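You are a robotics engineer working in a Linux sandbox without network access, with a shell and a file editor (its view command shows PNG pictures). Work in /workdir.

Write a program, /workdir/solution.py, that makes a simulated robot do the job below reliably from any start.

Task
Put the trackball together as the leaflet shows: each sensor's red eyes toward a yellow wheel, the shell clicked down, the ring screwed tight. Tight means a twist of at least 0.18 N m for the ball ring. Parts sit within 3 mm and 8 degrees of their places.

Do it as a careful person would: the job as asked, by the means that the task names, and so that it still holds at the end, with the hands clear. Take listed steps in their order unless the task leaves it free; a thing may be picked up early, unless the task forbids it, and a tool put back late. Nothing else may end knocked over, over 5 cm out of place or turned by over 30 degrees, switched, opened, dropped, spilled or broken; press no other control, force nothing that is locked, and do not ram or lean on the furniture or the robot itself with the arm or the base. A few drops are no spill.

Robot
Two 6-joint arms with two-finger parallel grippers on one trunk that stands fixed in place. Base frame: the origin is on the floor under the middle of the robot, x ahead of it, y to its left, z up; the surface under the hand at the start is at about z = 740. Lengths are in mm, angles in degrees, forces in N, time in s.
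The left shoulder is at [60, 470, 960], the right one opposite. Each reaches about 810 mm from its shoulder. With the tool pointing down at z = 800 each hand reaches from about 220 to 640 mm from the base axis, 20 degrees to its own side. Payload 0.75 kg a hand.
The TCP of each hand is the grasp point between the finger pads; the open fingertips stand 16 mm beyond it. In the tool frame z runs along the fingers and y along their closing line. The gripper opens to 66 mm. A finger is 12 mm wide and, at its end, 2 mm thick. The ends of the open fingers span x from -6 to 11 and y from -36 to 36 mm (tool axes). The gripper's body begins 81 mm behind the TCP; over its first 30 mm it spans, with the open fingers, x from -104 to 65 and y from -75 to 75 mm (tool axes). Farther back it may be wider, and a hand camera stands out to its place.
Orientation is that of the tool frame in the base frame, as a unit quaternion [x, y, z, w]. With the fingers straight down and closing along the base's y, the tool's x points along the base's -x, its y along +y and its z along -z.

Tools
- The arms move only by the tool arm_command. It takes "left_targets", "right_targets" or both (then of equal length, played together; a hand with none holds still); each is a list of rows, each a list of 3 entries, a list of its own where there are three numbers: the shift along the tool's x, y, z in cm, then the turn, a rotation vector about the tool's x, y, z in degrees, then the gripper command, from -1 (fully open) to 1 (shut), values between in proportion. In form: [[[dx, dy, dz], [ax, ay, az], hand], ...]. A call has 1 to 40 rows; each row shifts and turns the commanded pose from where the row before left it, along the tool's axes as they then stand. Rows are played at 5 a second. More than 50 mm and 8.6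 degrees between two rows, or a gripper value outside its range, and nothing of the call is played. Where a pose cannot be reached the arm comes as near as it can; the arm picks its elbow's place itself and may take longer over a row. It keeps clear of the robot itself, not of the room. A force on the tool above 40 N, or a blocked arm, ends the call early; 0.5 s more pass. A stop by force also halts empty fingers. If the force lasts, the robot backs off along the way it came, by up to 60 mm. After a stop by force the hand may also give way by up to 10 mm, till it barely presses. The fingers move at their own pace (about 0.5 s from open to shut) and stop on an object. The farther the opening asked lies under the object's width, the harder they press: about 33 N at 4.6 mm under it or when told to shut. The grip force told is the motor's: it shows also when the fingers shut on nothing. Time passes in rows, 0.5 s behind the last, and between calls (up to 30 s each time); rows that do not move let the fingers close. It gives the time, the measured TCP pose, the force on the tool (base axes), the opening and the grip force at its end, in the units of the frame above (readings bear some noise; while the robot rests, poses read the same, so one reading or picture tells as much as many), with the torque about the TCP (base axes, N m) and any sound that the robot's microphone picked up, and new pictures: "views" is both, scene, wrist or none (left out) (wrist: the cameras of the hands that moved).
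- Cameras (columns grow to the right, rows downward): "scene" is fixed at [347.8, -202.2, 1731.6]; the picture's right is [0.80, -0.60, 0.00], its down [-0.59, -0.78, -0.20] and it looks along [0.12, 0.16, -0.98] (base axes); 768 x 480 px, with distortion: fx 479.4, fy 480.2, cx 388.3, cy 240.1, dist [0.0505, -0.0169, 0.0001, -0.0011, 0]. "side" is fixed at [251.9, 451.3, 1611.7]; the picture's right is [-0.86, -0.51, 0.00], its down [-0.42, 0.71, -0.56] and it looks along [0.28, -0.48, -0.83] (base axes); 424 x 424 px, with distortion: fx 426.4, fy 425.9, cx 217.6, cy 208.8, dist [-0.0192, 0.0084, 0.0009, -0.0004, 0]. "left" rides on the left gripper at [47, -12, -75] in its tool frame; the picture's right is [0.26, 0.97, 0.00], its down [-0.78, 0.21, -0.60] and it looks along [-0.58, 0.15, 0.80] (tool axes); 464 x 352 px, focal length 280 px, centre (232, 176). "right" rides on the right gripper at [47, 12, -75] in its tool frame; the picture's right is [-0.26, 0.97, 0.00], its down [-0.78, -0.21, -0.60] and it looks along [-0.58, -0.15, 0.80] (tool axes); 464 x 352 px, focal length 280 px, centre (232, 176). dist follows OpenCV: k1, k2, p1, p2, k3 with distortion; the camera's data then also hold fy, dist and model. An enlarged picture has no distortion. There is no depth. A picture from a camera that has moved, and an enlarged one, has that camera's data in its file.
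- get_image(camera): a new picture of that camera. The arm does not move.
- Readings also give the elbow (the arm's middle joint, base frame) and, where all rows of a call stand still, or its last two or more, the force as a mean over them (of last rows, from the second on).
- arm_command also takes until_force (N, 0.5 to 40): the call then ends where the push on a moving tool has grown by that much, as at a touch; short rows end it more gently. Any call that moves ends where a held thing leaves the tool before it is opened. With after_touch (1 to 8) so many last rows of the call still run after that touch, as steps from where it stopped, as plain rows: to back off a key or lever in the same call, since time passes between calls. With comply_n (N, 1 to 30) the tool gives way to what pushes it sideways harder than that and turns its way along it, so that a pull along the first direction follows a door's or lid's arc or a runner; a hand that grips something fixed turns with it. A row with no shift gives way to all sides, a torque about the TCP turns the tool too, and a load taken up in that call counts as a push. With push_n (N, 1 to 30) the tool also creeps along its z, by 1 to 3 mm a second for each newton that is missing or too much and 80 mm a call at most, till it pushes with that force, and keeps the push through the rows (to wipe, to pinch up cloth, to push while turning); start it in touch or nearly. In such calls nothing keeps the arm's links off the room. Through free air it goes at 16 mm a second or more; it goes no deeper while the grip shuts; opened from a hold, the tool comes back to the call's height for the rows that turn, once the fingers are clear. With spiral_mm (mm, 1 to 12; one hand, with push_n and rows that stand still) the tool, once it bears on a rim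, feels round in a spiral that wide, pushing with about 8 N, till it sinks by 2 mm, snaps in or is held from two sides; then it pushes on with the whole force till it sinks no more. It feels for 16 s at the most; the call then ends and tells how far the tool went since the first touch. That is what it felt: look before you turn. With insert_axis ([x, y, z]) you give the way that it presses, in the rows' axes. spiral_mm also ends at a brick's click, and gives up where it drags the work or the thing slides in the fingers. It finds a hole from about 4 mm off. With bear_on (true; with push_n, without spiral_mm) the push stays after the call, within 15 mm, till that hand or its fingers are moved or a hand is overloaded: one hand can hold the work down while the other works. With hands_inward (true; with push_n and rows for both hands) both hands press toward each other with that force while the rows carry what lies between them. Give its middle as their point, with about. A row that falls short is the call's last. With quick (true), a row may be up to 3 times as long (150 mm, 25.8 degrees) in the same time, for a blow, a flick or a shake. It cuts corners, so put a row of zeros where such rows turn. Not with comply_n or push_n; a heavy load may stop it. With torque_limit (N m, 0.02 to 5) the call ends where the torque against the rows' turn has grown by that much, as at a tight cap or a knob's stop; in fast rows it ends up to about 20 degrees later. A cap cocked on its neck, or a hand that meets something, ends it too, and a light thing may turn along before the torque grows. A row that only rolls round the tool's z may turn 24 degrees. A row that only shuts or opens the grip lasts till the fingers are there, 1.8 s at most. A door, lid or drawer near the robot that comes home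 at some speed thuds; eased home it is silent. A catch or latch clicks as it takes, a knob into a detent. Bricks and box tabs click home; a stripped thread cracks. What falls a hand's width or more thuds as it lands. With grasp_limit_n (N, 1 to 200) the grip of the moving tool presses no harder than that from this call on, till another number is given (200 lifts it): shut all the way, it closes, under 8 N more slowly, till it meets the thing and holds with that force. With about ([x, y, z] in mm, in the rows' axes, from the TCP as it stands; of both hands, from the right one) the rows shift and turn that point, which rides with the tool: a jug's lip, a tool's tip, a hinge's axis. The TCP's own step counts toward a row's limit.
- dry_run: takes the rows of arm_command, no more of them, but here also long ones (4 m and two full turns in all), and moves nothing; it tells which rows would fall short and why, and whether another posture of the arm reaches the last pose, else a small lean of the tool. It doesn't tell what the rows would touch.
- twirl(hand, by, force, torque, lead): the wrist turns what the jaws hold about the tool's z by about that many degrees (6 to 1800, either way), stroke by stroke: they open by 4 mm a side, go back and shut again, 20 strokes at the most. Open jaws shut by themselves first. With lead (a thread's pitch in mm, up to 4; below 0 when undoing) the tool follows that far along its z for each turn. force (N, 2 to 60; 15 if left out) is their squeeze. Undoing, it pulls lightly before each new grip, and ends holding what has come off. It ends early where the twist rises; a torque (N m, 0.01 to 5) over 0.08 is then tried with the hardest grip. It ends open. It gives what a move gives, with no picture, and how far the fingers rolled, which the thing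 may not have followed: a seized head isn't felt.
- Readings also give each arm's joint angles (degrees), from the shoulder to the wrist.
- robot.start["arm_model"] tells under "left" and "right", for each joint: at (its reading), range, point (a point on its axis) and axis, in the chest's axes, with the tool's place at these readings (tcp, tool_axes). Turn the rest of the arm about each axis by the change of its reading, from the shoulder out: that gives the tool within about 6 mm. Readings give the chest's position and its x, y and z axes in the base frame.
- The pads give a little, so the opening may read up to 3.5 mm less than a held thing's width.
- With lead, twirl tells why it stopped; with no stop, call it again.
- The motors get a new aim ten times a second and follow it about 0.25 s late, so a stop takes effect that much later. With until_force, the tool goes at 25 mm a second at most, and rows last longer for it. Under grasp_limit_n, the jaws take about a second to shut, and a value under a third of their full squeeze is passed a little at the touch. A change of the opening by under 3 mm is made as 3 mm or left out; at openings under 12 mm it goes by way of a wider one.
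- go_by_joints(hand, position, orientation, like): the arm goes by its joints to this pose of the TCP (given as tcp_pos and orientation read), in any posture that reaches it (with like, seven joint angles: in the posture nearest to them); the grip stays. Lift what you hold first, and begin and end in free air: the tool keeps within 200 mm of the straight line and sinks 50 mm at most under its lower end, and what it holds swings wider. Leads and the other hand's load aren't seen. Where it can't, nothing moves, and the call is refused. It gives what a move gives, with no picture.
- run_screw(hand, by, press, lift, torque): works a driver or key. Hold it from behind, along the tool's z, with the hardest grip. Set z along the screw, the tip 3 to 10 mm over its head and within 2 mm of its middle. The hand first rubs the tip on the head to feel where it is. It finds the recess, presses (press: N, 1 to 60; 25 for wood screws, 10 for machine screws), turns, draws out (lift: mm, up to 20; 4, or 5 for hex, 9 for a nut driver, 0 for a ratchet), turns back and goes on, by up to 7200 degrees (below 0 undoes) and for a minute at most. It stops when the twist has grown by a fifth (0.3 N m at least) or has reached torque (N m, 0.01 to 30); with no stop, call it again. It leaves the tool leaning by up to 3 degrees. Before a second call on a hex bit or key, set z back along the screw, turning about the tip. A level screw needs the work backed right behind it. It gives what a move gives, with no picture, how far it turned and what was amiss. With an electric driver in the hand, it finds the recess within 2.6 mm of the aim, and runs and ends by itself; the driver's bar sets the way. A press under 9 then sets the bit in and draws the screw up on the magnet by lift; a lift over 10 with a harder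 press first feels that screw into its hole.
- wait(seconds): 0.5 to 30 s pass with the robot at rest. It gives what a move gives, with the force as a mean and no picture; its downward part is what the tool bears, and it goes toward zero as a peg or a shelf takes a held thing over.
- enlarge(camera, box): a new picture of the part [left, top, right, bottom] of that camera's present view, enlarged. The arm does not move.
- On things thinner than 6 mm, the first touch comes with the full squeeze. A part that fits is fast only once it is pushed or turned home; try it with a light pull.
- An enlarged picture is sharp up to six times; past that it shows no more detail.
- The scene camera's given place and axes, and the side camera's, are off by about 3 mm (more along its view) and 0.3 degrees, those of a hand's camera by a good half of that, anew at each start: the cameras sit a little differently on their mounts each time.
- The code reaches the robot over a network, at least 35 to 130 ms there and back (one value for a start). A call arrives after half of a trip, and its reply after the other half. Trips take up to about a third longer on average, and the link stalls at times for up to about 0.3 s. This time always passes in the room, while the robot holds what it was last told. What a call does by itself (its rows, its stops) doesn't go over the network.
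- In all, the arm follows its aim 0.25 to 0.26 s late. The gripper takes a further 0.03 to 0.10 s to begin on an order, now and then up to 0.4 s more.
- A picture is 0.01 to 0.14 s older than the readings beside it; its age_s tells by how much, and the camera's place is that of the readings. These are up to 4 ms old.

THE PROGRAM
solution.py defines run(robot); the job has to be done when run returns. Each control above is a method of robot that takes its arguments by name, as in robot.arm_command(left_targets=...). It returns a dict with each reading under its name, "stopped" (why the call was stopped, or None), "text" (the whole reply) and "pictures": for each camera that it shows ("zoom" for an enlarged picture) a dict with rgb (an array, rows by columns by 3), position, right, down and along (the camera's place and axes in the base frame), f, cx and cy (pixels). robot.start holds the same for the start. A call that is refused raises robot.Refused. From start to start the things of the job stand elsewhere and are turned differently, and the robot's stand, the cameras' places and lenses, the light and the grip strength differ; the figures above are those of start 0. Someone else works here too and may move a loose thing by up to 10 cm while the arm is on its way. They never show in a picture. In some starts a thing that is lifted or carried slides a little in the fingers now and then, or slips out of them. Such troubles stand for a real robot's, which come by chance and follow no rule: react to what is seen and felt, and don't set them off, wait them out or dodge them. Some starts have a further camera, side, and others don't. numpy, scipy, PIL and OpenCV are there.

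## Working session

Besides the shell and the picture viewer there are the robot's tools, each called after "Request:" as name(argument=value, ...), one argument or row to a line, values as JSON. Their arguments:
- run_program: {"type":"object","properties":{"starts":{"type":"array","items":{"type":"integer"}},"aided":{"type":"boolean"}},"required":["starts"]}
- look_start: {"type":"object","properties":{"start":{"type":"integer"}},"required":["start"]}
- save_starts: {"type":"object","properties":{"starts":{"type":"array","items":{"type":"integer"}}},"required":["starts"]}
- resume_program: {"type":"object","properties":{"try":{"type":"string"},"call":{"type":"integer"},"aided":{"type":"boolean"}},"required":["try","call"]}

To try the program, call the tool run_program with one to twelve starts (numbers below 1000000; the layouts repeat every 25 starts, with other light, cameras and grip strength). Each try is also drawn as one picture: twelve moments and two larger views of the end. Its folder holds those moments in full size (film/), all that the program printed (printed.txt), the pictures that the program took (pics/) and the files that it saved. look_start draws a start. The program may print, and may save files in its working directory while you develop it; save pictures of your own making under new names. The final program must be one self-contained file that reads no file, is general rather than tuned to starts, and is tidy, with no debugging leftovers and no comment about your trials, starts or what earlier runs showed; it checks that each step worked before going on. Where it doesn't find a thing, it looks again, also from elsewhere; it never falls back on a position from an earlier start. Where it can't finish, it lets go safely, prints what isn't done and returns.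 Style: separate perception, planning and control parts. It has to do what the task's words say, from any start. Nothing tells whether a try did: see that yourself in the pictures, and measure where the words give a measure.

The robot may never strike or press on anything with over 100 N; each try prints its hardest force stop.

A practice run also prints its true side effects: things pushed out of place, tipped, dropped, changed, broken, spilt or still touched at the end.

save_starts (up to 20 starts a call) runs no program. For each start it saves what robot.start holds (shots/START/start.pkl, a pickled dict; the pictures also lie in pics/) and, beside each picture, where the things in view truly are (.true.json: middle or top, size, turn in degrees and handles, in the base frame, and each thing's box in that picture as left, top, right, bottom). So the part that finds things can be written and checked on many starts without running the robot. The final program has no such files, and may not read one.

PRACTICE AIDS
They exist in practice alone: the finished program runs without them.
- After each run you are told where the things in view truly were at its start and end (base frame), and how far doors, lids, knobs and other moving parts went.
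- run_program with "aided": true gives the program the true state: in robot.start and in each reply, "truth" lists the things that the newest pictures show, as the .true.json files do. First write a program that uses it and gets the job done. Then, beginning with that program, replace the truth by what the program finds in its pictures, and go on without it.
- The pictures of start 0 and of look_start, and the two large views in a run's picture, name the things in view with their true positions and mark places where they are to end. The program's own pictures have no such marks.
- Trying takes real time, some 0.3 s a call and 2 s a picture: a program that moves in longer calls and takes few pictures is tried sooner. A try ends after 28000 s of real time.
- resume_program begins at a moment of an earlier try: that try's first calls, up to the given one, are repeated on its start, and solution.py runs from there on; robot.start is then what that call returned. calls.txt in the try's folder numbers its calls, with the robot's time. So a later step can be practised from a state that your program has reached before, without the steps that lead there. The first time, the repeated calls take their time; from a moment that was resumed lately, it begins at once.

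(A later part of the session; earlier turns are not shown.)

Request:
run_program(
  starts=[101,110,109,104],
)

```text
start 101: the program ran to its end; ended at 2714 s after 931 calls; force stops 0; side effects: none; picture: runs/039_start101/film.png
truly, at the start (base frame, mm): trackball base middle [494.0, 51.0, 752.0], turned -100.0 degrees; encoder roller middle [515.0, 258.0, 763.0], turned -90.0 degrees; sensor board middle [502.0, 168.0, 762.0], turned -90.0 degrees; encoder roller middle [373.0, 187.0, 748.0], turned 88.0 degrees; sensor board middle [428.0, 168.0, 762.0], turned -90.0 degrees; idler roller middle [375.0, 277.0, 746.0], turned 96.0 degrees; tracker ball middle [534.0, -254.0, 769.0], turned -131.0 degrees; trackball shell middle [403.0, -99.0, 765.0], turned -80.0 degrees; ball ring middle [384.0, -208.0, 755.0], turned 18.0 degrees; shell holder middle [458.0, -160.0, 754.0], turned -80.0 degrees; roller holder middle [470.0, 220.0, 754.0], turned -90.0 degrees; trackball leaflet middle [738.0, -65.0, 873.0], turned -80.0 degrees
truly, at the end (base frame, mm): trackball base middle [261.0, 106.0, 752.0], turned -78.0 degrees; encoder roller middle [292.0, 127.0, 760.0], turned -78.0 degrees; sensor board middle [235.0, 78.0, 760.0], turned 12.0 degrees; encoder roller middle [265.0, 84.0, 760.0], turned 12.0 degrees; sensor board middle [285.0, 155.0, 760.0], turned -78.0 degrees; idler roller middle [254.0, 121.0, 760.0], turned 57.0 degrees; tracker ball middle [273.0, 109.0, 771.0], turned 150.0 degrees; trackball shell middle [261.0, 106.0, 764.0], turned -78.0 degrees; ball ring middle [273.0, 108.0, 780.0], turned -128.0 degrees; roller holder middle [470.0, 221.0, 754.0], turned -90.0 degrees; shell holder middle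 [458.0, -160.0, 754.0], turned -80.0 degrees
 741;-80)
1767   see#102 shell r30 s0.96 l1.00 /2 n132 (0.39 0.94 0.13 | -0.4 0.5 0.1)
1767    base [275.6 40.3 740.0 | -0.0 -0.0 yaw -100.6] [ 0.26 -0.32  0.08  0.61 -0.85  1.41]
1767   see#103 ring r4 s0.81 l0.92 /1 n195 (-0.50 -1.10 -2.07 | 0.5 -1.2 0.5)
Setback: the left hand does not come to rest at its place.
1914 survey scene shell(273 45 748;-99) leaflet(647 -91 740;-79) roller (470 216 740;-90) shell h(459 -164 741;-80)
1923   see#104 shell r30 s0.97 l0.98 /1 n140 (1.51 1.52 -0.55 | 0.4 -0.0 -0.1)
1923    base [272.6 44.3 740.0 | -0.0 0.0 yaw -99.3] [ 0.16 -0.41  0.14  0.97 -0.56  1.23]
1923   see#105 ring r4 s0.86 l0.89 /1 n213 (-0.10 -0.86 -1.63 | -0.0 -1.4 -1.0)
Setback: the left hand does not come to rest at its place.
2074 survey scene shell(270 51 747;-96) leaflet(647 -91 740;-79) roller (470 216 740;-90) shell h(458 -165 740;-80)
2083   see#106 shell r30 s0.90 l0.99 /1 n121 (1.04 -0.06 -0.32 | 0.2 -0.4 -0.2)
2083    base [269.7 51.6 740.0 | 0.0 0.0 yaw -95.5] [ 0.1  -0.38  0.04  0.97 -0.08  1.32]
2083   see#107 ring r4 s0.83 l0.88 /1 n190 (-0.01 -0.47 -2.07 | 0.3 -1.0 0.0)
Setback: the left hand does not come to rest at its place.
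2226 survey scene shell(270 51 747;-96) leaflet(647 -91 740;-79) roller (470 216 740;-90) shell h(459 -164 741;-80)
2237   see#108 shell r30 s0.99 l0.99 /3 n126 (-0.40 -0.57 0.76 | 0.3 -0.6 -0.2)
2237    base [269.0 53.3 740.0 | 0.1 0.0 yaw -95.5] [ 0.1  -0.15 -0.2   0.88  0.54  1.57]
2237   see#109 ring r4 s0.77 l0.93 /1 n215 (0.15 0.14 -2.24 | 0.8 -0.1 -1.2)
Setback: the left hand does not come to rest at its place.
2388 survey scene shell(270 51 747;-96) leaflet(647 -91 740;-79) roller (470 216 740;-90) shell h(458 -165 740;-80)
2398   see#110 shell r30 s0.90 l0.98 /1 n146 (-2.64 -1.59 -0.01 | -0.6 0.3 0.3)
2398    base [270.8 51.1 740.0 | 0.0 -0.0 yaw -95.5] [ 0.24 -0.13 -0.25  0.49 -0.01  1.56]
2398   see#111 ring r4 s0.83 l0.88 /1 n203 (0.15 -0.77 -2.13 | 0.3 -0.8 -2.6)
Setback: the left hand does not come to rest at its place.
2552 survey scene shell(254 105 746;-72) leaflet(647 -91 740;-79) roller (470 216 740;-90) shell h(458 -165 740;-80)
2561   see#112 shell r30 s0.99 l0.99 /5 n119 (-0.17 2.07 -0.57 | 0.2 -0.2 -0.3)
2561    base [254.1 106.2 740.0 | 0.0 -0.0 yaw -72.5] [ 0.33 -0.14 -0.37  0.7   0.38  1.84]
2561   see#113 ring r4 s0.81 l0.87 /1 n195 (0.33 -0.83 -1.89 | -0.2 -0.5 -0.9)
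2581    SOUND ['heard: pop']
Setback: the left hand does not come to rest at its place.
Not done: the ring is not tight.

start 110: the program ran to its end; ended at 894 s after 532 calls; force stops 0; side effects: none; picture: runs/039_start110/film.png
truly, at the start (base frame, mm): trackball base middle [578.0, 31.0, 752.0], turned -35.0 degrees; encoder roller middle [564.0, 258.0, 758.0], turned 24.0 degrees; sensor board middle [552.0, 168.0, 762.0], turned -90.0 degrees; encoder roller middle [535.0, 338.0, 748.0], turned -164.0 degrees; sensor board middle [478.0, 168.0, 762.0], turned -90.0 degrees; idler roller middle [492.0, 207.0, 756.0], turned -161.0 degrees; tracker ball middle [569.0, -304.0, 772.0], turned 141.0 degrees; trackball shell middle [514.0, -171.0, 766.0], turned -96.0 degrees; ball ring middle [446.0, -317.0, 755.0], turned -155.0 degrees; shell holder middle [516.0, -216.0, 754.0], turned -96.0 degrees; roller holder middle [520.0, 220.0, 754.0], turned -90.0 degrees
truly, at the end (base frame, mm): trackball base middle [294.0, 17.0, 752.0], turned -32.0 degrees; encoder roller middle [312.0, 5.0, 760.0], turned 58.0 degrees; sensor board middle [296.0, -20.0, 760.0], turned 58.0 degrees; encoder roller middle [302.0, 53.0, 760.0], turned -32.0 degrees; sensor board middle [275.0, 69.0, 760.0], turned -32.0 degrees; idler roller middle [278.0, 23.0, 760.0], turned 103.0 degrees; tracker ball middle [300.0, 28.0, 771.0], turned 132.0 degrees; trackball shell middle [294.0, 17.0, 764.0], turned -32.0 degrees; ball ring middle [300.0, 28.0, 780.0], turned 38.0 degrees
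roll 11.5 j6 82.3 twist 0.13 [-2.9 -6.2  8. ]
 830       roll 9.6 j6 92.0 twist 0.09 [1.1 0.6 7. ]
 831       roll 11.6 j6 103.3 twist 0.13 [3.3 6.3 9.5]
 833       roll 9.6 j6 113.2 twist 0.14 [2.7 6.8 9.3]
 834       roll 9.1 j6 122.8 twist 0.06 [0.1 1.5 6.7]
 835       roll 13.0 j6 135.5 twist 0.10 [-0.4 -1.   8.6]
 836       roll 11.1 j6 146.6 twist 0.12 [-0.1 -2.   7.3]
 837       roll 10.1 j6 156.8 twist 0.10 [-0.4 -3.1  6.9]
 842   see#96 shell r12 s0.96 l0.99 /1 n186 (-0.62 -1.85 -0.33 | 0.5 0.0 -0.1)
 842    base [296.0 12.6 739.9 | -0.0 0.1 yaw -31.9] [-0.54 -0.87  1.48  0.95 -1.17  1.33]
 842   see#97 ring r4 s0.88 l0.89 /1 n211 (-0.04 0.47 -1.24 | 0.2 0.4 -1.5)
 850    settled 1 (0.57 -0.12 -1.35 | 0.1 -0.2 0.0)
 852       sink (0.83 -0.36 -8.26 | 0.2 -0.1 -0.1) lag 2.9 [ 2.6  4.8 -0.5]
 854       sink (2.16 -0.92 -7.50 | 0.4 0.4 -0.1) lag 6.2 [2.3 6.4 0.7]
 855 stroke 1 idle 0.07 height 36.8 width 52.2
 857       roll 3.0 j6 -158.5 twist 0.15 [0.5 1.  9.7]
 858       roll 6.0 j6 -152.5 twist 0.13 [0.3 0.6 9.7]
 859       roll 11.0 j6 -141.5 twist 0.15 [-0.1  0.4  9.3]
 860       roll 9.9 j6 -131.6 twist 0.11 [1.3 0.4 7.7]
 861       roll 11.9 j6 -119.5 twist 0.15 [0.  0.3 8.2]
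 862       roll 9.8 j6 -109.9 twist 0.09 [0.5 1.1 7.6]
 863       roll 12.8 j6 -97.2 twist 0.12 [-0.5  0.4  6.9]
 864       roll 11.4 j6 -85.7 twist 0.14 [0.4 0.2 7.9]
 865       roll 10.3 j6 -75.2 twist 0.08 [0.3 1.2 8. ]
 866       roll 13.4 j6 -61.9 twist 0.14 [-0.1  0.   7.2]
 867       roll 10.5 j6 -51.7 twist 0.13 [ 0.8 -0.2  8.1]
 868       roll 11.0 j6 -40.7 twist 0.14 [-1.1 -0.7  8.1]
 869       roll 10.6 j6 -30.1 twist 0.07 [ 0.4 -1.3  7.8]
 871       roll 14.0 j6 -16.1 twist 0.08 [-1.5 -2.8  7. ]
 872       roll 13.7 j6 -2.4 twist 0.08 [-1.8 -5.   6.6]
 873       roll 13.7 j6 11.3 twist 0.08 [-1.9 -5.1  7.5]
 874       roll 13.4 j6 24.8 twist 0.06 [-0.6 -2.8  6.2]
 875       roll 14.0 j6 38.6 twist 0.09 [-1.6 -3.2  6.9]
 876       roll 12.9 j6 51.4 twist 0.15 [-0.3 -0.1  6.5]
 877       roll 9.9 j6 61.2 twist 0.29 [ 0.3 -0.6  5.5]
 877       roll 3.3 j6 64.5 twist 0.33 [0.2 1.6 7.2]
 878       roll 2.0 j6 66.5 twist 0.33 [-0.4 -0.7  6. ]
 879       roll 2.0 j6 68.4 twist 0.38 [2.  2.1 7.5]
 884   see#98 shell r12 s0.99 l0.99 /1 n168 (1.50 1.83 0.24 | -0.4 -0.1 -0.2)
 884    base [298.7 14.3 740.1 | 0.0 -0.1 yaw -32.1] [-0.54 -0.86  1.47  0.95 -1.38  1.34]
 884   see#99 ring r4 s0.80 l0.88 /1 n200 (-0.28 -0.22 -2.63 | -0.1 0.5 -0.3)
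The trackball is assembled.

start 109: the program ran to its end; ended at 881 s after 580 calls; force stops 0; side effects: none; picture: runs/039_start109/film.png
truly, at the start (base frame, mm): trackball base middle [554.0, 23.0, 752.0], turned -102.0 degrees; encoder roller middle [515.0, 314.0, 752.0], turned 142.0 degrees; sensor board middle [552.0, 170.0, 762.0], turned -86.0 degrees; encoder roller middle [479.0, 240.0, 758.0], turned 117.0 degrees; sensor board middle [479.0, 165.0, 762.0], turned -86.0 degrees; idler roller middle [479.0, 80.0, 746.0], turned -174.0 degrees; tracker ball middle [559.0, -302.0, 769.0], turned 87.0 degrees; trackball shell middle [543.0, -152.0, 766.0], turned -96.0 degrees; ball ring middle [495.0, -261.0, 755.0], turned 84.0 degrees; roller holder middle [517.0, 220.0, 754.0], turned -86.0 degrees; shell holder middle [544.0, -198.0, 754.0], turned -96.0 degrees
truly, at the end (base frame, mm): trackball base middle [279.0, 32.0, 752.0], turned -99.0 degrees; encoder roller middle [315.0, 39.0, 760.0], turned -99.0 degrees; sensor board middle [245.0, 15.0, 760.0], turned -9.0 degrees; encoder roller middle [274.0, 10.0, 760.0], turned -9.0 degrees; sensor board middle [320.0, 69.0, 760.0], turned -99.0 degrees; tracker ball middle [291.0, 30.0, 771.0], turned 88.0 degrees; trackball shell middle [279.0, 32.0, 764.0], turned -100.0 degrees; ball ring middle [291.0, 30.0, 780.0], turned -85.0 degrees
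twist 0.10 [-1.2 -2.4  7.4]
 820       roll 12.9 j6 71.2 twist 0.15 [ 3.3  7.8 10.8]
 821       roll 10.7 j6 81.6 twist 0.15 [ 3.9  7.5 10.5]
 822       roll 10.7 j6 92.6 twist 0.17 [1.3 1.5 9.3]
 823       roll 9.4 j6 102.0 twist 0.14 [ 2.5  5.6 10.5]
 824       roll 11.1 j6 113.3 twist 0.17 [ 3.3  8.  10.7]
 825       roll 9.6 j6 123.0 twist 0.13 [ 3.4  7.9 10. ]
 826       roll 11.6 j6 134.7 twist 0.09 [2.4 6.  8.8]
 827       roll 13.5 j6 148.3 twist 0.10 [3.  5.9 8.8]
 828       roll 13.0 j6 161.3 twist 0.15 [3.2 5.7 8.5]
 832   see#104 shell r12 s0.97 l0.96 /2 n158 (1.33 -1.49 -0.39 | -0.0 0.2 -0.1)
 832    base [284.9 32.8 739.9 | -0.1 -0.0 yaw -99.6] [-0.1   0.83 -1.71 -0.67  0.25  2.65]
 832   see#105 ring r4 s0.92 l0.88 /1 n222 (-0.06 0.02 -1.66 | -0.0 0.4 1.1)
 841    settled 1 (0.75 0.18 -1.22 | 0.2 0.1 -0.1)
 843       sink (0.36 0.42 -6.40 | 0.1 -0.0 -0.2) lag 1.2 [1.6 2.2 2.1]
 844       sink (0.70 0.23 -2.28 | 0.2 0.1 -0.1) lag 1.1 [-0.1  1.5  2.1]
 845       sink (0.02 0.53 1.76 | 0.0 -0.0 -0.0) lag -0.7 [-0.9 -1.5  2.4]
 847 stroke 1 idle 0.11 height 36.3 width 52.0
 849       roll 3.0 j6 -158.2 twist 0.16 [-2.3 -4.1  8.1]
 850       roll 6.0 j6 -152.2 twist 0.17 [-1.2 -3.5  7.7]
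 850       roll 10.8 j6 -141.3 twist 0.18 [-1.5 -3.1  7.3]
 851       roll 10.3 j6 -131.0 twist 0.18 [-0.9 -2.8  7.9]
 852       roll 10.2 j6 -121.0 twist 0.20 [-1.9 -3.4  7.4]
 853       roll 9.2 j6 -111.7 twist 0.16 [-1.6 -3.8  7.7]
 854       roll 11.2 j6 -100.5 twist 0.14 [ 0.  -2.6  8.1]
 855       roll 12.1 j6 -88.1 twist 0.14 [-3.3 -6.1  7.3]
 856       roll 12.4 j6 -75.8 twist 0.15 [2.5 6.7 9.4]
 857       roll 11.8 j6 -63.9 twist 0.12 [3.  7.7 8.7]
 858       roll 13.3 j6 -50.7 twist 0.15 [3.5 6.7 8.9]
 859       roll 11.8 j6 -38.9 twist 0.14 [1.3 3.1 5.9]
 860       roll 12.3 j6 -27.1 twist 0.14 [1.9 3.4 6.6]
 861       roll 12.3 j6 -14.7 twist 0.13 [1.2 4.6 5. ]
 862       roll 12.8 j6 -2.1 twist 0.14 [1.9 4.1 6.2]
 863       roll 12.4 j6 10.9 twist 0.12 [1.5 3.3 5.2]
 864       roll 13.3 j6 23.7 twist 0.16 [1.6 2.2 5.6]
 865       roll 11.3 j6 35.3 twist 0.22 [1.7 2.3 5.6]
 866       roll 8.3 j6 43.2 twist 0.31 [1.4 2.7 5.7]
 866       roll 3.9 j6 47.2 twist 0.39 [ 1.8 -0.2  6.2]
 871   see#106 shell r12 s0.98 l1.00 /1 n95 (-1.04 1.82 0.09 | -0.0 -0.2 -0.2)
 871    base [287.0 33.8 740.0 | 0.0 -0.0 yaw -99.8] [-0.1   0.83 -1.72 -0.68  0.18  2.65]
 871   see#107 ring r4 s0.82 l0.87 /1 n205 (0.05 -0.32 -2.48 | -0.6 -0.2 1.7)
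The trackball is assembled.

start 104: the program ran to its end; ended at 566 s after 494 calls; force stops 0; side effects: tb roller is still touched; picture: runs/039_start104/film.png
truly, at the start (base frame, mm): trackball base middle [496.0, -30.0, 752.0], turned -99.0 degrees; encoder roller middle [550.0, 197.0, 758.0], turned 80.0 degrees; sensor board middle [552.0, 118.0, 762.0], turned -90.0 degrees; encoder roller middle [425.0, 209.0, 752.0], turned 134.0 degrees; sensor board middle [478.0, 118.0, 762.0], turned -90.0 degrees; idler roller middle [466.0, 170.0, 756.0], turned -27.0 degrees; tracker ball middle [478.0, -303.0, 769.0], turned 11.0 degrees; trackball shell middle [512.0, -209.0, 766.0], turned -83.0 degrees; ball ring middle [497.0, -370.0, 754.0], turned -161.0 degrees; roller holder middle [520.0, 170.0, 754.0], turned -90.0 degrees; shell holder middle [524.0, -253.0, 754.0], turned -83.0 degrees
truly, at the end (base frame, mm): trackball base middle [291.0, 25.0, 752.0], turned -103.0 degrees; encoder roller middle [327.0, 30.0, 760.0], turned -103.0 degrees; sensor board middle [552.0, 118.0, 762.0], turned -90.0 degrees; encoder roller middle [132.0, 222.0, 975.0], turned -178.0 degrees; sensor board middle [478.0, 118.0, 762.0], turned -90.0 degrees; idler roller middle [511.0, 128.0, 756.0], turned -26.0 degrees; tracker ball middle [478.0, -303.0, 769.0], turned 11.0 degrees; trackball shell middle [512.0, -209.0, 766.0], turned -83.0 degrees; ball ring middle [497.0, -370.0, 754.0], turned -161.0 degrees
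 down.
 533 survey scene shell(506 -204 748;-83) base(285 30 740;-103) leaflet(701 59 740;-87) roller (515 175 739;-90) shell h(518 -246 740;-83) ball(473 -297 769;-87) ring(491 -364 740;-120) sensor(548 126 762;-90) sensor(474 126 762;-90) idler r(505 133 756;-27)
 533 survey side shell(512 -215 748;-83) base(291 20 738;-103) leaflet(701 68 740;-87) roller (521 167 739;-90) shell h(521 -254 741;-83) ball(478 -312 766;-175) sensor(478 118 762;-100) sensor(553 114 762;-100) idler r(512 124 754;-26)
Setback: there is no room to put a part down.
 541 survey scene shell(506 -204 748;-83) base(285 30 740;-103) leaflet(701 59 740;-87) roller (515 175 739;-90) shell h(518 -246 740;-83) ball(474 -297 769;172) ring(491 -364 740;-111) sensor(548 126 762;-90) sensor(473 126 762;-90) idler r(505 133 757;153)
 541 survey side shell(512 -215 748;-83) base(291 20 738;-103) leaflet(701 68 740;-87) roller (521 167 739;-90) shell h(521 -254 741;-83) ball(478 -309 768;81) sensor(478 115 762;-110) sensor(550 119 762;-100) idler r(515 122 754;-26) idler r(493 125 751;-153)
Setback: there is no room to put a part down.
 549 survey scene shell(506 -204 748;-83) base(285 30 740;-103) leaflet(701 59 740;-87) roller (515 175 739;-90) shell h(518 -246 740;-83) ball(474 -297 769;173) ring(491 -364 740;-171) sensor(548 126 762;-90) sensor(474 126 762;-90) idler r(505 133 757;-27)
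 549 survey side shell(512 -215 748;-83) base(291 20 738;-103) leaflet(701 68 740;-87) roller (521 167 739;-90) shell h(521 -254 741;-83) ball(478 -311 766;-158) sensor(478 118 762;-110) sensor(550 119 762;-100) idler r(514 125 757;-26)
Setback: there is no room to put a part down.
 557 survey scene shell(506 -204 748;-83) base(285 30 740;-103) leaflet(701 59 740;-87) roller (515 175 739;-90) shell h(518 -246 740;-83) ball(474 -297 769;170) ring(491 -364 739;-163) sensor(548 126 762;-90) sensor(473 126 762;-90) idler r(505 133 756;153)
 557 survey side shell(512 -215 748;-83) base(291 20 738;-103) leaflet(701 68 740;-87) roller (521 167 739;-90) shell h(521 -254 741;-83) ball(478 -309 768;69) sensor(478 116 762;-110) sensor(550 119 762;-100) idler r(493 125 751;27)
Setback: there is no room to put a part down.
Setback: there is no room to put a part down.
Not done: the encoder roller is not fitted; the encoder roller is not fitted; the idler roller is not fitted; the sensor is not fitted; the sensor is not fitted; the shell is not fitted; the ball is not fitted; the ring is not fitted; the ring is not tight.
```

```bash
cd /workdir && ls -la --time-style=full-iso runs/039*/printed.txt runs/039*/see_001.pkl; grep -v -e ' sink ' -e ' roll ' -e ' haul ' -e '   base ' runs/039_start104/printed.txt | cut -c1-260 | head -90
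```

```text
-rw-r--r-- 1 agent agent  25035 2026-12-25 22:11:14.794030788 +0000 runs/039_start101/printed.txt
-rw-r--r-- 1 agent agent 494586 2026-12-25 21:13:05.217897180 +0000 runs/039_start101/see_001.pkl
-rw-r--r-- 1 agent agent  17653 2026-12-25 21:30:26.187710310 +0000 runs/039_start104/printed.txt
-rw-r--r-- 1 agent agent 494586 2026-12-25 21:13:10.446861550 +0000 runs/039_start104/see_001.pkl
-rw-r--r-- 1 agent agent  28801 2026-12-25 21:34:09.175335213 +0000 runs/039_start109/printed.txt
-rw-r--r-- 1 agent agent 494586 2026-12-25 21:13:06.824979030 +0000 runs/039_start109/see_001.pkl
-rw-r--r-- 1 agent agent  27183 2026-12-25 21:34:02.328490755 +0000 runs/039_start110/printed.txt
-rw-r--r-- 1 agent agent 494586 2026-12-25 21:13:04.302814286 +0000 runs/039_start110/see_001.pkl
   3 mount left 0.83 (0.87 -0.35 -1.37 | 0.1 0.0 -0.1)
   8 mount right 0.85 (-0.73 -0.02 1.25 | -0.0 -0.2 0.0)
  10 survey scene shell(506 -204 748;-83) base(490 -26 740;-99) leaflet(701 59 740;-87) roller (515 175 740;-90) shell h(518 -246 740;-83) ball(474 -297 769;169) ring(491 -364 740;-171) encoder(544 201 757;81) encoder(416 218 749;140) sensor(548 126 762;-90) s
  27   see#1 base r30 s0.81 l0.39 /5 n368 (11.24 2.44 -3.41 | -3.8 2.3 -8.0)
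  27 pick base right [491.7 -30.5 740.6 | -0.1 -0.2 yaw -99.3] cost 25 w 30.2 39.2 prog 1.0 tilt 0
  30   see#2 base r12 s0.77 l0.52 /3 n350 (-0.53 -0.02 0.18 | 0.0 -0.0 0.1)
  44    settled 8 (0.43 -0.67 1.22 | 0.1 0.1 -0.0)
  51    at (-0.15 0.25 1.51 | 0.1 0.2 -0.0)
  52    width 30.2
  79   see#3 base r12 s0.77 l0.49 /3 n352 (3.43 4.31 -0.19 | 0.2 -0.2 -4.1)
  97   see#4 base r30 s0.82 l0.56 /6 n369 (-7.50 12.12 -3.42 | 2.1 2.7 -4.1)
 106   see#5 roller holder r16 s0.74 l0.92 /3 n342 (12.48 4.08 -0.34 | -0.2 0.7 -0.4)
 106   see#6 encoder roller r18 s0.93 l0.92 /5 n236 (-3.44 -4.72 3.65 | -3.1 7.0 -1.4)
 106 pick encoder roller left [548.1 196.7 760.2 | -7.0 -0.1 yaw 79.5] cost 3 w 12.0 24 prog 1 tilt 7
 108   see#7 encoder roller r6 s0.87 l0.83 /1 n386 (0.27 -0.16 -0.66 | 0.0 -1.6 0.1)
 110    settled 1 (-0.37 -0.00 -0.12 | 0.0 -0.1 0.1)
 117    at (0.23 -1.40 2.69 | 0.1 -0.2 -0.0)
 119    width 10.4
 122   see#8 encoder roller r5 s0.87 l0.66 /1 n328 (0.19 0.06 2.86 | -0.5 -0.7 -0.4)
 122 seat encoder roller left
 136   see#9 base r12 s0.84 l0.73 /4 n380 (-6.44 1.13 0.65 | 0.1 -0.2 -0.2)
 138   see#10 base r12 s0.81 l0.75 /1 n371 (-0.26 -0.43 0.34 | 0.1 0.1 0.2)
 138   see#11 encoder roller r5 s0.91 l0.35 /1 n343 (-0.16 -0.05 0.41 | -0.1 0.6 0.2)
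 145    settled 4 (0.48 0.11 1.18 | -0.0 0.3 0.0)
 152    down (0.62 0.54 -0.38 | 0.1 -0.0 0.1)
 158   see#12 base r12 s0.82 l0.74 /1 n373 (0.19 0.11 -0.42 | -0.0 0.0 -0.1)
 158   see#13 encoder roller r4 s0.89 l0.13 /1 n369 (0.46 0.24 -0.54 | -0.1 -0.4 0.3)
 158   see#14 encoder roller r12 s0.88 l0.13 /2 n368 (0.46 0.24 -0.56 | -0.2 -0.5 0.3)
Setback: the encoder roller is not in its seat.
 168 survey scene shell(506 -204 748;-83) base(285 30 741;-103) leaflet(701 56 740;-87) roller (515 175 740;-90) shell h(518 -246 740;-83) ball(474 -297 769;170) ring(491 -364 740;99) encoder(416 217 749;139) sensor(548 126 762;-90) sensor(473 126 762;-90) idl
 168 survey side shell(512 -215 748;-83) base(291 23 740;-103) leaflet(701 68 740;-87) roller (521 167 740;-90) shell h(521 -254 741;-83) ball(478 -309 768;65) encoder(426 204 749;129) sensor(478 116 762;-110) sensor(550 119 762;-100) idler r(468 165 753;-27)
 181   see#15 base r30 s0.81 l0.81 /3 n365 (1.79 6.01 -0.54 | -0.3 0.0 -0.6)
 190   see#16 roller holder r16 s0.67 l0.91 /1 n224 (5.40 -0.05 -0.22 | -1.8 -0.1 -0.4)
 190   see#17 encoder roller r18 s0.91 l0.45 /4 n391 (-6.71 0.95 3.21 | 2.1 22.3 -5.5)
 190 pick encoder roller left [420.5 212.4 751.8 | -22.4 -1.0 yaw 133.6] cost 34 w 12.0 24 prog 1 tilt 25
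 194   see#18 encoder roller r6 s0.93 l0.38 /2 n358 (1.08 5.17 1.97 | 0.5 0.1 -0.3)
 196    settled 1 (0.24 0.07 0.29 | -0.0 0.2 -0.2)
 200    at (2.00 -2.74 -0.48 | 0.1 0.4 0.4)
 202    width 10.4
 205   see#19 encoder roller r5 s0.90 l0.39 /1 n255 (-2.04 0.07 1.06 | 0.0 -1.1 -0.6)
 205 seat encoder roller left
 216   see#20 base r12 s0.71 l0.68 /3 n329 (-2.61 1.89 -0.46 | 0.8 0.0 0.2)
 218   see#21 base r12 s0.70 l0.65 /2 n325 (-0.21 -0.16 0.55 | -0.0 0.0 -0.0)
 218   see#22 encoder roller r5 s0.88 l0.27 /1 n255 (0.15 -0.04 0.80 | -0.2 0.4 0.5)
 231    settled 9 (0.79 0.26 -1.68 | 0.0 0.1 0.0)
 234    down (2.97 3.66 11.06 | 0.9 -0.7 -0.1)
 235   see#23 base r12 s0.71 l0.62 /1 n330 (-0.15 -0.07 -0.04 | 0.1 -0.1 -0.0)
 235   see#24 encoder roller r5 s0.81 l0.27 /2 n251 (0.63 0.05 3.85 | 0.6 10.8 0.2)
Setback: the left hand does not come to rest at its place.
 263 survey scene shell(506 -204 748;-83) base(285 30 741;-103) leaflet(701 59 740;-87) roller (515 175 739;-90) shell h(518 -246 740;-83) ball(474 -297 769;167) ring(491 -364 740;-66) sensor(546 126 762;-90) sensor(474 126 762;-90) idler r(505 133 757;-27)
 263 survey side shell(512 -215 748;-83) base(291 23 740;-103) leaflet(701 68 740;-87) roller (521 167 739;-90) shell h(521 -253 743;-83) ball(478 -312 766;-162) sensor(478 116 762;-110) sensor(553 115 762;-100) idler r(512 123 753;154) idler r(493 125 751;-15
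 263 seat encoder roller left
 276   see#25 base r30 s0.79 l0.70 /5 n358 (-1.46 2.62 -0.37 | 0.1 0.2 0.5)
 279   see#26 base r12 s0.73 l0.66 /1 n339 (-0.14 0.16 0.60 | 0.0 -0.0 -0.1)
 279   see#27 encoder roller r5 s0.70 l0.29 /2 n248 (-0.24 0.02 2.63 | -0.6 3.6 1.5)
Setback: the left hand does not come to rest at its place.
 304 survey scene shell(506 -204 748;-83) base(285 30 741;-103) leaflet(701 59 740;-87) roller (515 175 739;-90) shell h(518 -246 740;-83) ball(474 -297 769;171) ring(491 -364 740;116) sensor(548 126 762;-90) sensor(473 126 762;-90) idler r(505 133 756;-27)
 304 survey side shell(512 -215 748;-83) base(291 23 740;-103) leaflet(701 68 740;-87) roller (521 167 739;-90) shell h(521 -254 741;-83) ball(478 -309 768;79) sensor(478 116 762;-110) sensor(551 119 762;-100) idler r(512 124 754;-26) idler r(493 125 751;-153)
 304 seat encoder roller left
 318   see#28 base r30 s0.80 l0.64 /5 n375 (0.00 0.92 -0.34 | 0.1 0.1 0.2)
 321   see#29 base r12 s0.71 l0.67 /2 n336 (-0.04 0.28 0.44 | -0.0 -0.1 -0.0)
 321   see#30 encoder roller r5 s0.70 l0.30 /3 n252 (0.29 -0.04 0.98 | -0.8 4.4 -0.4)
Setback: the left hand does not come to rest at its place.
 347 survey scene shell(506 -204 748;-83) base(285 30 740;-103) leaflet(701 59 740;-87) roller (515 175 739;-90) shell h(518 -246 740;-83) ball(474 -297 769;171) ring(491 -364 740;-120) sensor(548 126 762;-90) sensor(474 126 762;-90) idler r(505 133 756;-27)
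 347 survey side shell(512 -215 748;-83) base(291 21 738;-103) leaflet(701 68 740;-87) roller (521 167 739;-90) shell h(521 -254 741;-83) ball(478 -309 768;71) sensor(478 115 762;-110) sensor(551 118 762;-100) idler r(515 122 754;-26) idler r(492 127 754;27)
 347 seat encoder roller left
 360   see#31 base r30 s0.83 l0.73 /3 n387 (-0.34 -0.06 -0.35 | 0.0 0.1 0.0)
 362   see#32 base r12 s0.77 l0.74 /2 n353 (0.12 0.40 0.41 | 0.0 0.1 0.0)
 362   see#33 encoder roller r5 s0.78 l0.25 /3 n275 (0.12 -0.15 0.62 | 0.1 8.0 -0.5)
Setback: the left hand does not come to rest at its place.
 390 survey scene shell(506 -204 748;-83) base(285 30 741;-103) leaflet(701 59 740;-87) roller (515 175 739;-90) shell h(518 -246 740;-83) ball(473 -297 769;170) ring(491 -364 740;-171) sensor(548 126 762;90) sensor(471 126 762;-90) idler r(505 133 756;-27)
 390 survey side shell(512 -215 748;-83) base(291 23 740;-103) leaflet(701 68 740;-87) roller (521 167 739;-90) shell h(521 -254 741;-83) ball(478 -309 768;60) sensor(478 115 762;-110) sensor(550 119 762;-100) idler r(512 124 754;-26) idler r(493 125 751;-153)
 390 seat encoder roller left
 404   see#34 base r30 s0.78 l0.70 /3 n372 (-0.62 0.27 -0.84 | 0.2 0.2 0.4)
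 406   see#35 base r12 s0.77 l0.63 /2 n361 (-0.03 0.27 0.34 | -0.1 0.1 0.0)
 406   see#36 encoder roller r5 s0.66 l0.46 /3 n246 (0.14 -0.20 1.71 | 0.5 6.8 -0.5)
Setback: the left hand does not come to rest at its place.
 432 survey scene shell(506 -204 748;-83) base(285 30 740;-103) leaflet(701 59 740;-87) roller (515 175 739;-90) shell h(518 -246 739;-83) ball(473 -297 769;174) ring(491 -364 740;-147) sensor(548 126 762;-90) sensor(474 126 762;-90) idler r(505 133 756;153)
 432 survey side shell(512 -215 748;-83) base(291 23 740;-103) leaflet(701 68 740;-87) roller (521 167 739;-90) shell h(521 -254 741;-83) ball(478 -309 768;69) sensor(478 116 762;-110) sensor(551 118 762;-100) idler r(513 125 757;154) idler r(493 125 751;-153)
 432 seat encoder roller left
 446   see#37 base r30 s0.80 l0.65 /3 n369 (-0.35 0.34 -0.28 | 0.2 0.2 0.4)
 448   see#38 base r12 s0.81 l0.69 /3 n375 (-0.01 0.34 0.10 | -0.1 0.0 0.0)
 448   see#39 encoder roller r5 s0.59 l0.59 /3 n218 (0.32 -0.43 0.09 | 0.7 2.7 -0.1)
 461    settled 8 (1.44 -0.00 -0.78 | 0.1 -0.1 0.0)
 464    down (3.70 0.47 11.28 | 0.2 -0.9 -0.2)
 465   see#40 base r12 s0.78 l0.64 /2 n363 (-0.25 0.20 -0.11 | 0.1 0.0 -0.0)
 465   see#41 encoder roller r5 s0.68 l0.54 /3 n260 (-0.71 0.75 3.78 | -0.6 5.7 1.5)
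Setback: the left hand does not come to rest at its place.
 491 survey scene shell(506 -204 748;-83) base(285 30 740;-103) leaflet(701 59 740;-87) roller (515 175 739;-90) shell h(518 -246 739;-83) ball(472 -296 769;-79) ring(491 -364 740;-148) sensor(548 126 762;-90) sensor(474 126 762;-90) idler r(505 133 757;-27)
 491 survey side shell(512 -215 748;-83) base(291 20 738;-103) leaflet(701 68 740;-87) roller (521 167 739;-90) shell h(521 -254 741;-83) ball(478 -309 768;59) sensor(477 119 762;-100) sensor(550 119 762;-100) idler r(512 124 754;-26)
```

View /workdir/runs/039_start104/film.png

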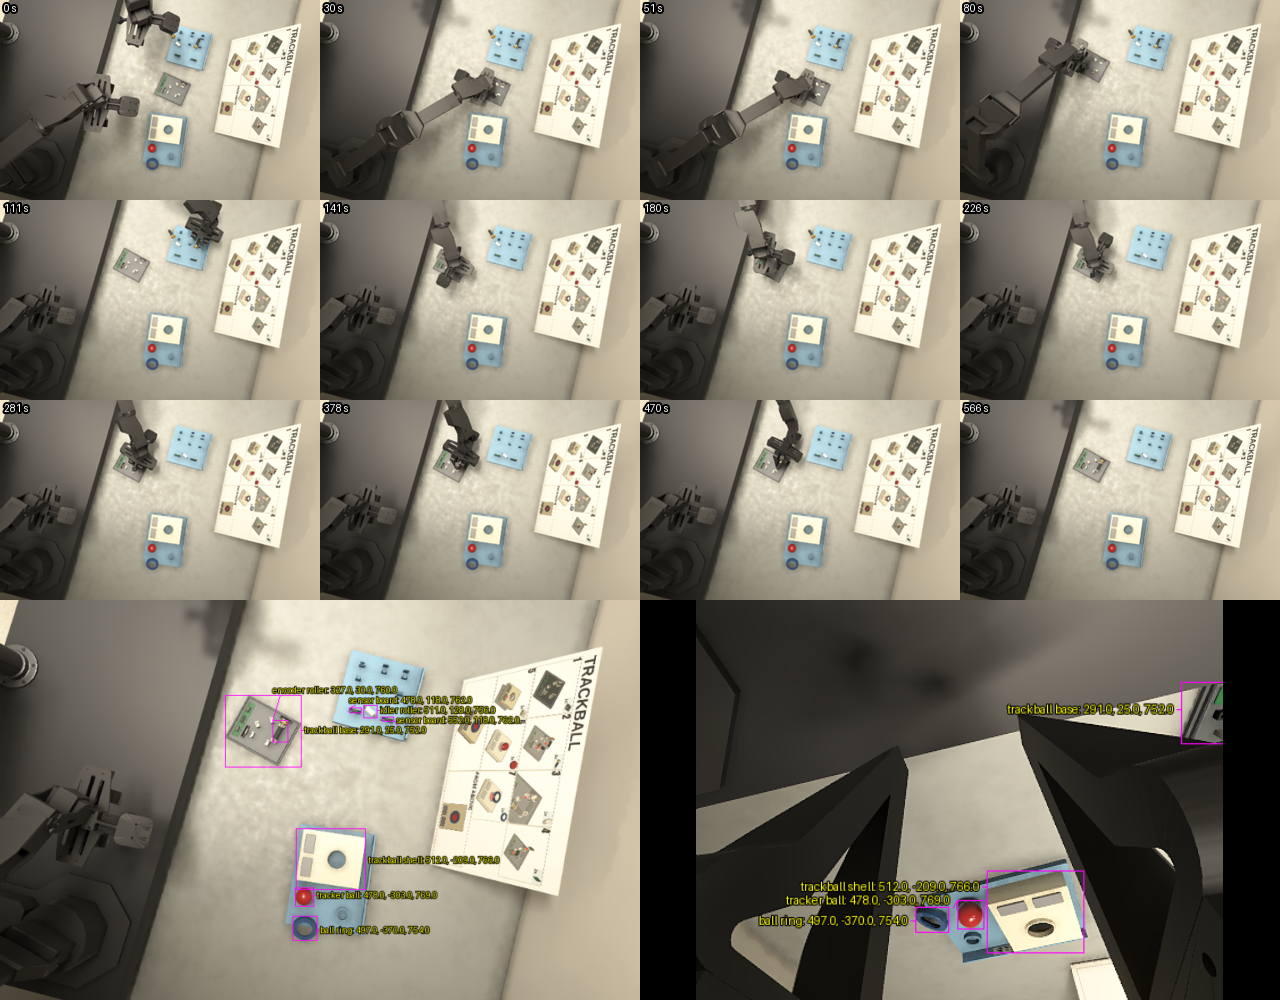

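```bash
cd /workdir && grep -v -e ' sink ' -e ' haul ' -e '   base ' -e 'see#.* base r' runs/039_start101/printed.txt | awk '/roll [0-9]/{n++; if(n%4) next} {print}' | cut -c1-200 | head -150
```

```text
   3 mount left 0.81 (4.24 2.08 -4.32 | -0.3 0.1 -0.1)
   8 mount right 0.87 (2.95 0.62 -2.03 | 0.0 -0.1 0.0)
  10 survey scene shell(402 -104 747;-80) base(494 45 740;-100) leaflet(647 -91 740;-79) roller (470 215 738;-90) shell h(458 -166 740;-80) ball(535 -260 769;-80) ring(384 -215 750;-126) encoder(374 1
  22 pick base left [492.8 46.7 740.0 | 0.0 0.0 yaw -99.7] cost 11 w 7.65 20.65 prog 1.0 tilt 10
  27    settled 1 (0.33 -0.44 -0.70 | 0.1 -0.1 -0.0)
  34    at (-1.15 0.46 0.68 | 0.1 -0.3 -0.0)
  35    width 7.4
  73   see#4 roller holder r16 s0.80 l0.99 /1 n354 (-0.77 -1.32 0.66 | -1.4 -0.2 -0.2)
  73   see#5 encoder roller r18 s0.88 l0.79 /5 n397 (0.57 1.82 6.39 | 0.5 -0.3 1.0)
  73 pick encoder roller left [515.2 253.8 764.4 | 0.3 -0.0 yaw -90.1] cost 0 w 12.0 24 prog 1 tilt 0
  76   see#6 encoder roller r6 s0.86 l0.78 /1 n382 (0.28 0.05 0.03 | -0.3 -0.0 -0.0)
  78    settled 1 (-0.74 0.67 -0.82 | -0.2 -0.0 0.1)
  82    at (-0.23 0.74 -0.41 | -0.1 0.0 -0.0)
  84    width 10.4
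  87   see#7 encoder roller r5 s0.88 l0.90 /1 n328 (-0.05 0.11 0.71 | -0.9 0.2 -0.2)
  87 seat encoder roller left
  97   see#10 encoder roller r5 s0.85 l0.98 /1 n322 (-0.02 0.00 0.29 | 0.7 0.1 0.1)
  99    settled 1 (-0.01 -0.38 0.15 | 0.1 0.1 0.0)
 106    down (0.59 0.32 -0.67 | 0.1 -0.1 0.0)
 111   see#12 encoder roller r4 s0.86 l0.93 /1 n368 (0.56 0.29 -0.67 | 0.7 -0.6 -0.1)
 123   see#13 roller holder r16 s0.76 l1.00 /1 n330 (-0.55 1.65 -1.26 | 0.9 0.3 0.3)
 123   see#14 encoder roller r18 s0.91 l0.72 /5 n410 (0.38 1.18 -0.73 | 0.4 7.9 1.7)
 123 pick encoder roller left [372.4 181.8 748.4 | -7.9 0.1 yaw 87.6] cost 36 w 12.0 17 prog 1 tilt 13
 126   see#15 encoder roller r6 s0.90 l0.63 /3 n369 (-0.14 0.44 -0.27 | -0.6 -0.3 0.1)
 130    settled 2 (0.06 0.11 1.27 | -0.1 -0.1 0.1)
 135    at (0.83 -2.78 -0.16 | 0.3 0.2 0.0)
 136    width 10.6
 139   see#16 encoder roller r5 s0.87 l0.63 /1 n259 (-1.42 -0.06 0.62 | -1.1 -1.4 -1.0)
 139 seat encoder roller left
 152   see#19 encoder roller r5 s0.88 l0.67 /1 n266 (0.33 0.08 0.77 | 0.1 -1.0 0.5)
 159    settled 4 (-0.41 -0.43 1.04 | 0.2 -0.1 -0.1)
 166    down (0.38 -0.29 -0.13 | -0.1 -0.1 0.1)
 172   see#21 encoder roller r4 s0.89 l0.72 /3 n289 (0.15 -0.29 -0.72 | -0.4 1.0 0.0)
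 185   see#22 roller holder r16 s0.75 l1.00 /1 n308 (0.65 0.48 -0.51 | -0.3 -0.3 0.0)
 185   see#23 idler roller r18 s0.94 l1.00 /6 n235 (0.33 -0.69 -0.19 | -0.5 1.5 1.5)
 185 pick idler roller left [375.1 272.0 745.8 | -1.5 0.0 yaw 95.8] cost 64 w 12.0 17 prog 1 tilt 20
 190   see#24 idler roller r6 s0.94 l1.00 /1 n230 (0.19 -0.05 0.29 | -0.1 -0.7 0.3)
 191    settled 1 (0.64 0.09 0.92 | -0.1 0.1 -0.1)
 196    at (0.05 -0.75 -0.59 | -0.2 -0.0 0.2)
 197    width 10.6
 200   see#25 idler roller r5 s0.89 l1.00 /1 n147 (0.23 0.19 0.45 | 1.6 -1.1 -0.6)
 200 seat idler roller left
 211   see#28 idler roller r5 s0.89 l1.00 /1 n143 (-0.33 -0.12 0.86 | -0.3 1.2 0.6)
 217    settled 4 (0.08 -0.11 0.22 | 0.1 -0.0 0.0)
 225    down (0.11 0.33 -0.33 | 0.1 -0.1 -0.0)
 230   see#30 idler roller r4 s0.99 l1.00 /1 n175 (0.37 0.24 -0.31 | -0.0 -0.6 -0.0)
 247   see#31 roller holder r16 s0.84 l0.98 /1 n362 (-3.13 -3.63 -0.57 | -0.1 -0.2 -0.0)
 247   see#32 sensor r18 s0.78 l0.84 /5 n325 (-0.19 -0.38 -0.16 | 0.8 2.5 -0.4)
 247 pick sensor left [427.6 165.2 761.8 | -2.5 0.8 yaw -90.4] cost 6 w 24.0 36 prog 1 tilt 3
 250   see#33 sensor r6 s0.80 l0.80 /3 n339 (-0.06 -0.25 0.39 | -0.3 0.9 0.1)
 255    settled 3 (0.58 -0.58 -1.11 | 0.3 0.2 -0.1)
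 261    at (0.89 -0.05 0.19 | 0.2 0.3 -0.0)
 262    width 22.8
 265   see#34 sensor r5 s0.82 l0.80 /4 n318 (-1.40 -0.17 0.59 | -1.0 2.1 0.3)
 265 seat sensor left
 274   see#37 sensor r5 s0.82 l0.70 /4 n315 (-0.09 -0.02 -0.16 | -0.2 0.1 0.2)
 276    settled 1 (-0.45 0.03 0.75 | 0.2 -0.2 -0.1)
 283    down (-0.30 0.56 -0.67 | -0.2 0.2 0.1)
 288   see#39 sensor r4 s0.76 l0.79 /4 n306 (0.39 0.27 -0.75 | 0.6 -0.1 -0.5)
 303   see#40 roller holder r16 s0.72 l0.98 /3 n327 (2.34 -2.15 -1.89 | -0.9 -0.4 -0.2)
 303   see#41 sensor r18 s0.91 l0.86 /5 n291 (0.79 -0.11 1.14 | 0.4 4.6 -0.1)
 303 pick sensor left [501.9 165.2 763.1 | -4.6 0.4 yaw -90.0] cost 2 w 24.0 36 prog 1 tilt 5
 305   see#42 sensor r6 s0.86 l0.95 /3 n326 (-0.06 -0.01 0.45 | -0.2 -0.8 -0.2)
 307    settled 1 (-0.38 0.46 -1.09 | -0.1 -0.2 -0.1)
 312    at (0.90 -0.86 -0.30 | 0.2 0.0 0.1)
 313    width 22.8
 316   see#43 sensor r5 s0.93 l0.89 /3 n281 (1.76 0.40 -1.34 | 1.9 -1.0 0.7)
 316 seat sensor left
 328   see#46 sensor r5 s0.91 l0.98 /4 n271 (-0.03 -0.02 -0.14 | -0.2 0.6 -0.1)
 335    settled 4 (0.29 -0.40 0.43 | 0.0 0.2 -0.0)
 343    down (1.24 0.27 -1.26 | -0.0 0.0 0.1)
 348   see#48 sensor r4 s0.90 l0.95 /4 n279 (0.16 0.28 0.02 | -0.1 1.6 -0.1)
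 355   see#50 encoder roller r4 s0.93 l0.74 /1 n382 (0.51 0.26 0.21 | -0.5 -0.0 0.1)
 355   see#51 encoder roller r4 s0.85 l0.74 /2 n305 (0.55 -0.36 -0.25 | 0.2 -0.8 0.0)
 355   see#52 idler roller r4 s0.99 l1.00 /3 n187 (-0.12 0.31 -1.30 | -0.1 1.1 0.0)
 355   see#53 sensor r4 s0.79 l0.70 /3 n329 (2.25 -1.56 1.96 | -2.7 -2.1 1.3)
 355   see#54 sensor r12 s0.77 l0.60 /3 n330 (2.59 -1.94 2.62 | -3.0 -2.1 1.5)
 355   see#55 sensor r4 s0.00 l0.00 /2 n0 (0.00 0.00 0.00 | 0.0 0.0 0.0)
 355   see#56 sensor r12 s0.00 l0.00 /2 n0 (0.00 0.00 0.00 | 0.0 0.0 0.0)
 366   see#58 sensor r4 s0.87 l0.96 /3 n323 (0.03 0.20 0.57 | 0.1 0.8 -0.1)
 376   see#60 sensor r4 s0.89 l0.95 /4 n322 (0.41 0.00 0.93 | 0.4 1.1 0.0)
 399   see#63 shell r18 s0.94 l1.00 /4 n254 (0.60 -1.83 1.33 | 3.6 -4.5 -0.4)
 399 pick shell right [400.3 -104.6 748.4 | 4.5 3.6 yaw -80.7] cost 3 w 45.4 58 prog 1 tilt 6
 402   see#64 shell r6 s0.92 l1.00 /1 n232 (0.22 0.17 -0.07 | 0.1 0.0 -0.1)
 405    settled 2 (0.47 -0.69 1.12 | 0.0 0.2 0.0)
 408    at (0.94 -0.27 -0.36 | -0.3 0.3 -0.0)
 410    width 44.1
 413   see#65 shell r5 s0.90 l1.00 /2 n186 (0.67 -0.33 0.16 | -0.3 -0.1 0.2)
 413 seat shell right
 421   see#66 shell r5 s0.87 l0.99 /1 n181 (0.02 0.01 0.00 | -0.0 0.1 -0.1)
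 433    settled 7 (-0.38 -0.49 0.30 | 0.2 -0.3 -0.0)
 438    down (-0.99 0.23 2.19 | -0.0 0.1 0.0)
 439       press 6 (-0.70 -0.31 1.08 | -0.0 -0.2 -0.0) [-3.5 -6.5 11. ]
 440       press 8 (-0.82 -0.40 1.18 | -0.0 -0.2 -0.2) [-1.5 -4.6 13.4]
 441       press 10 (-0.96 -0.31 1.25 | -0.2 -0.3 -0.2) [-2.2 -3.6 17.5]
 442       press 12 (-0.93 -0.11 1.56 | -0.2 -0.3 -0.2) [ 1.   2.7 20.7]
 443    SOUND ['heard: snap']
 443       press 14 (-0.83 -0.14 2.56 | -0.2 -0.3 -0.2) [ 3.4  7.5 23.3]
 449   see#67 shell r12 s0.93 l1.00 /1 n240 (0.23 0.22 0.22 | -0.1 -0.0 0.1)
 460   see#68 shell holder r16 s0.94 l0.95 /3 n183 (-2.54 -1.25 -7.82 | -0.5 0.9 0.2)
 460   see#69 ball r18 s0.92 l0.89 /1 n99 (-1.35 -2.32 4.60 | 0.0 -0.0 -0.0)
 460 pick ball right [532.5 -259.1 773.3 | -0.0 0.0 yaw -80.4] cost 0 w 38.1 54 prog 1 tilt 0
 462   see#70 ball r6 s0.93 l0.81 /1 n106 (-0.43 -0.62 1.23 | -0.0 -0.0 -0.0)
 464    settled 1 (-0.39 -0.62 -1.46 | -0.1 -0.2 -0.2)
 470    at (-0.38 -0.09 0.22 | -0.0 -0.1 -0.2)
 472    width 36.3
 474   see#71 ball r5 s0.90 l0.77 /1 n94 (0.06 -0.02 0.58 | 0.0 0.0 -0.0)
 474 seat ball right
 483   see#72 shell r12 s0.96 l1.00 /4 n132 (-1.83 3.71 6.55 | 0.3 0.0 0.1)
 485   see#73 shell r12 s0.96 l1.00 /2 n134 (-0.21 -0.11 0.03 | -0.0 -0.0 -0.0)
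 485   see#74 ball r5 s0.74 l0.73 /3 n78 (0.20 -0.25 -0.96 | -0.0 0.0 0.0)
 487    settled 1 (-0.02 -0.47 -1.07 | 0.2 -0.1 -0.1)
 492    down (-1.65 0.66 13.79 | 0.7 0.0 120.2)
 498   see#75 shell r12 s0.86 l0.98 /3 n203 (-0.13 0.02 0.08 | -0.1 0.1 -0.0)
 498   see#76 ball r4 s0.99 l0.92 /3 n67 (0.12 -0.41 -0.00 | -0.0 0.0 -0.0)
 509   see#77 shell holder r16 s0.99 l1.00 /1 n92 (1.49 -4.63 -0.93 | -0.3 -0.5 -0.8)
 509   see#78 ring r18 s0.89 l0.99 /5 n212 (-1.64 -1.89 1.28 | -0.1 -0.2 -175.8)
 509 pick ring right [383.0 -212.2 751.3 | -0.1 -0.1 yaw -126.3] cost 0 w 53.2 66 prog 1 tilt 0
 512   see#79 ring r6 s0.85 l0.99 /1 n202 (-0.24 -0.01 -0.27 | 0.0 0.3 -1.8)
 514    settled 1 (0.61 0.50 -0.12 | 0.1 -0.1 -0.1)
 518    at (0.00 0.32 -0.59 | 0.1 -0.3 -0.0)
 519    width 52.1
 522   see#80 ring r5 s0.90 l0.99 /1 n208 (0.01 0.09 -0.12 | 1.1 0.5 0.9)
 522 seat ring right
 530   see#81 shell r12 s0.92 l0.99 /1 n169 (-0.43 0.98 1.96 | 0.5 0.5 0.2)
 532   see#82 shell r12 s0.95 l0.99 /1 n151 (0.06 -0.02 -0.17 | -0.2 0.1 0.1)
 532   see#83 ring r5 s0.86 l0.91 /1 n194 (-0.03 0.03 0.11 | 0.1 0.2 -1.9)
 534    settled 1 (-0.03 -0.27 -1.21 | -0.2 0.3 0.0)
 540    down (-0.20 0.26 0.30 | 0.1 0.4 -0.0)
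 546   see#84 shell r12 s0.77 l0.83 /1 n184 (0.25 0.04 0.12 | 0.1 -0.1 -0.1)
 546   see#85 ring r4 s0.88 l0.92 /1 n208 (-0.20 0.04 0.53 | -0.0 0.3 0.6)
 559   see#86 shell r12 s0.99 l0.97 /1 n128 (-1.57 -2.10 -0.17 | -0.7 0.4 0.1)
 559   see#87 ring r4 s0.87 l0.89 /2 n211 (-0.04 -0.85 0.79 | 0.3 -0.6 -0.1)
Setback: the left hand does not come to rest at its place.
 699 survey scene shell(286 39 747;-98) leaflet(647 -91 740;-79) roller (470 215 740;-90) shell h(458 -165 740;-80)
 707   see#88 shell r30 s0.98 l0.99 /2 n125 (-1.35 0.64 -0.03 | -0.2 0.1 -0.0)
 707   see#89 ring r4 s0.85 l0.88 /1 n204 (-0.29 -0.89 -0.59 | 0.1 -0.3 -0.5)
Setback: the left hand does not come to rest at its place.
 850 survey scene shell(284 34 748;-100) leaflet(647 -91 740;-79) roller (470 216 740;-90) shell h(458 -166 740;-80)
 858   see#90 shell r30 s0.99 l0.99 /2 n131 (0.13 -0.01 0.13 | -0.1 -0.0 -0.0)
 858   see#91 ring r4 s0.85 l0.89 /1 n202 (0.10 -0.92 -1.81 | -0.2 -0.7 -0.2)
Setback: the left hand does not come to rest at its place.
 999 survey scene shell(284 34 748;-100) leaflet(647 -91 740;-79) roller (470 216 740;-90) shell h(459 -164 741;-80)
1009   see#92 shell r30 s0.97 l0.99 /2 n130 (0.24 0.25 0.15 | -0.0 -0.0 -0.0)
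1009   see#93 ring r4 s0.83 l0.88 /1 n195 (0.04 -1.03 -1.90 | -0.3 -0.5 -1.4)
Setback: the left hand does not come to rest at its place.
1151 survey scene shell(284 34 748;-100) leaflet(647 -91 740;-79) roller (470 216 740;-90) shell h(459 -165 741;-80)
1160   see#94 shell r30 s0.99 l0.99 /1 n139 (0.01 0.04 -0.49 | -0.1 0.1 0.1)
1160   see#95 ring r4 s0.86 l0.89 /1 n210 (0.05 -0.82 -1.98 | 0.0 -0.7 1.9)
Setback: the left hand does not come to rest at its place.
```

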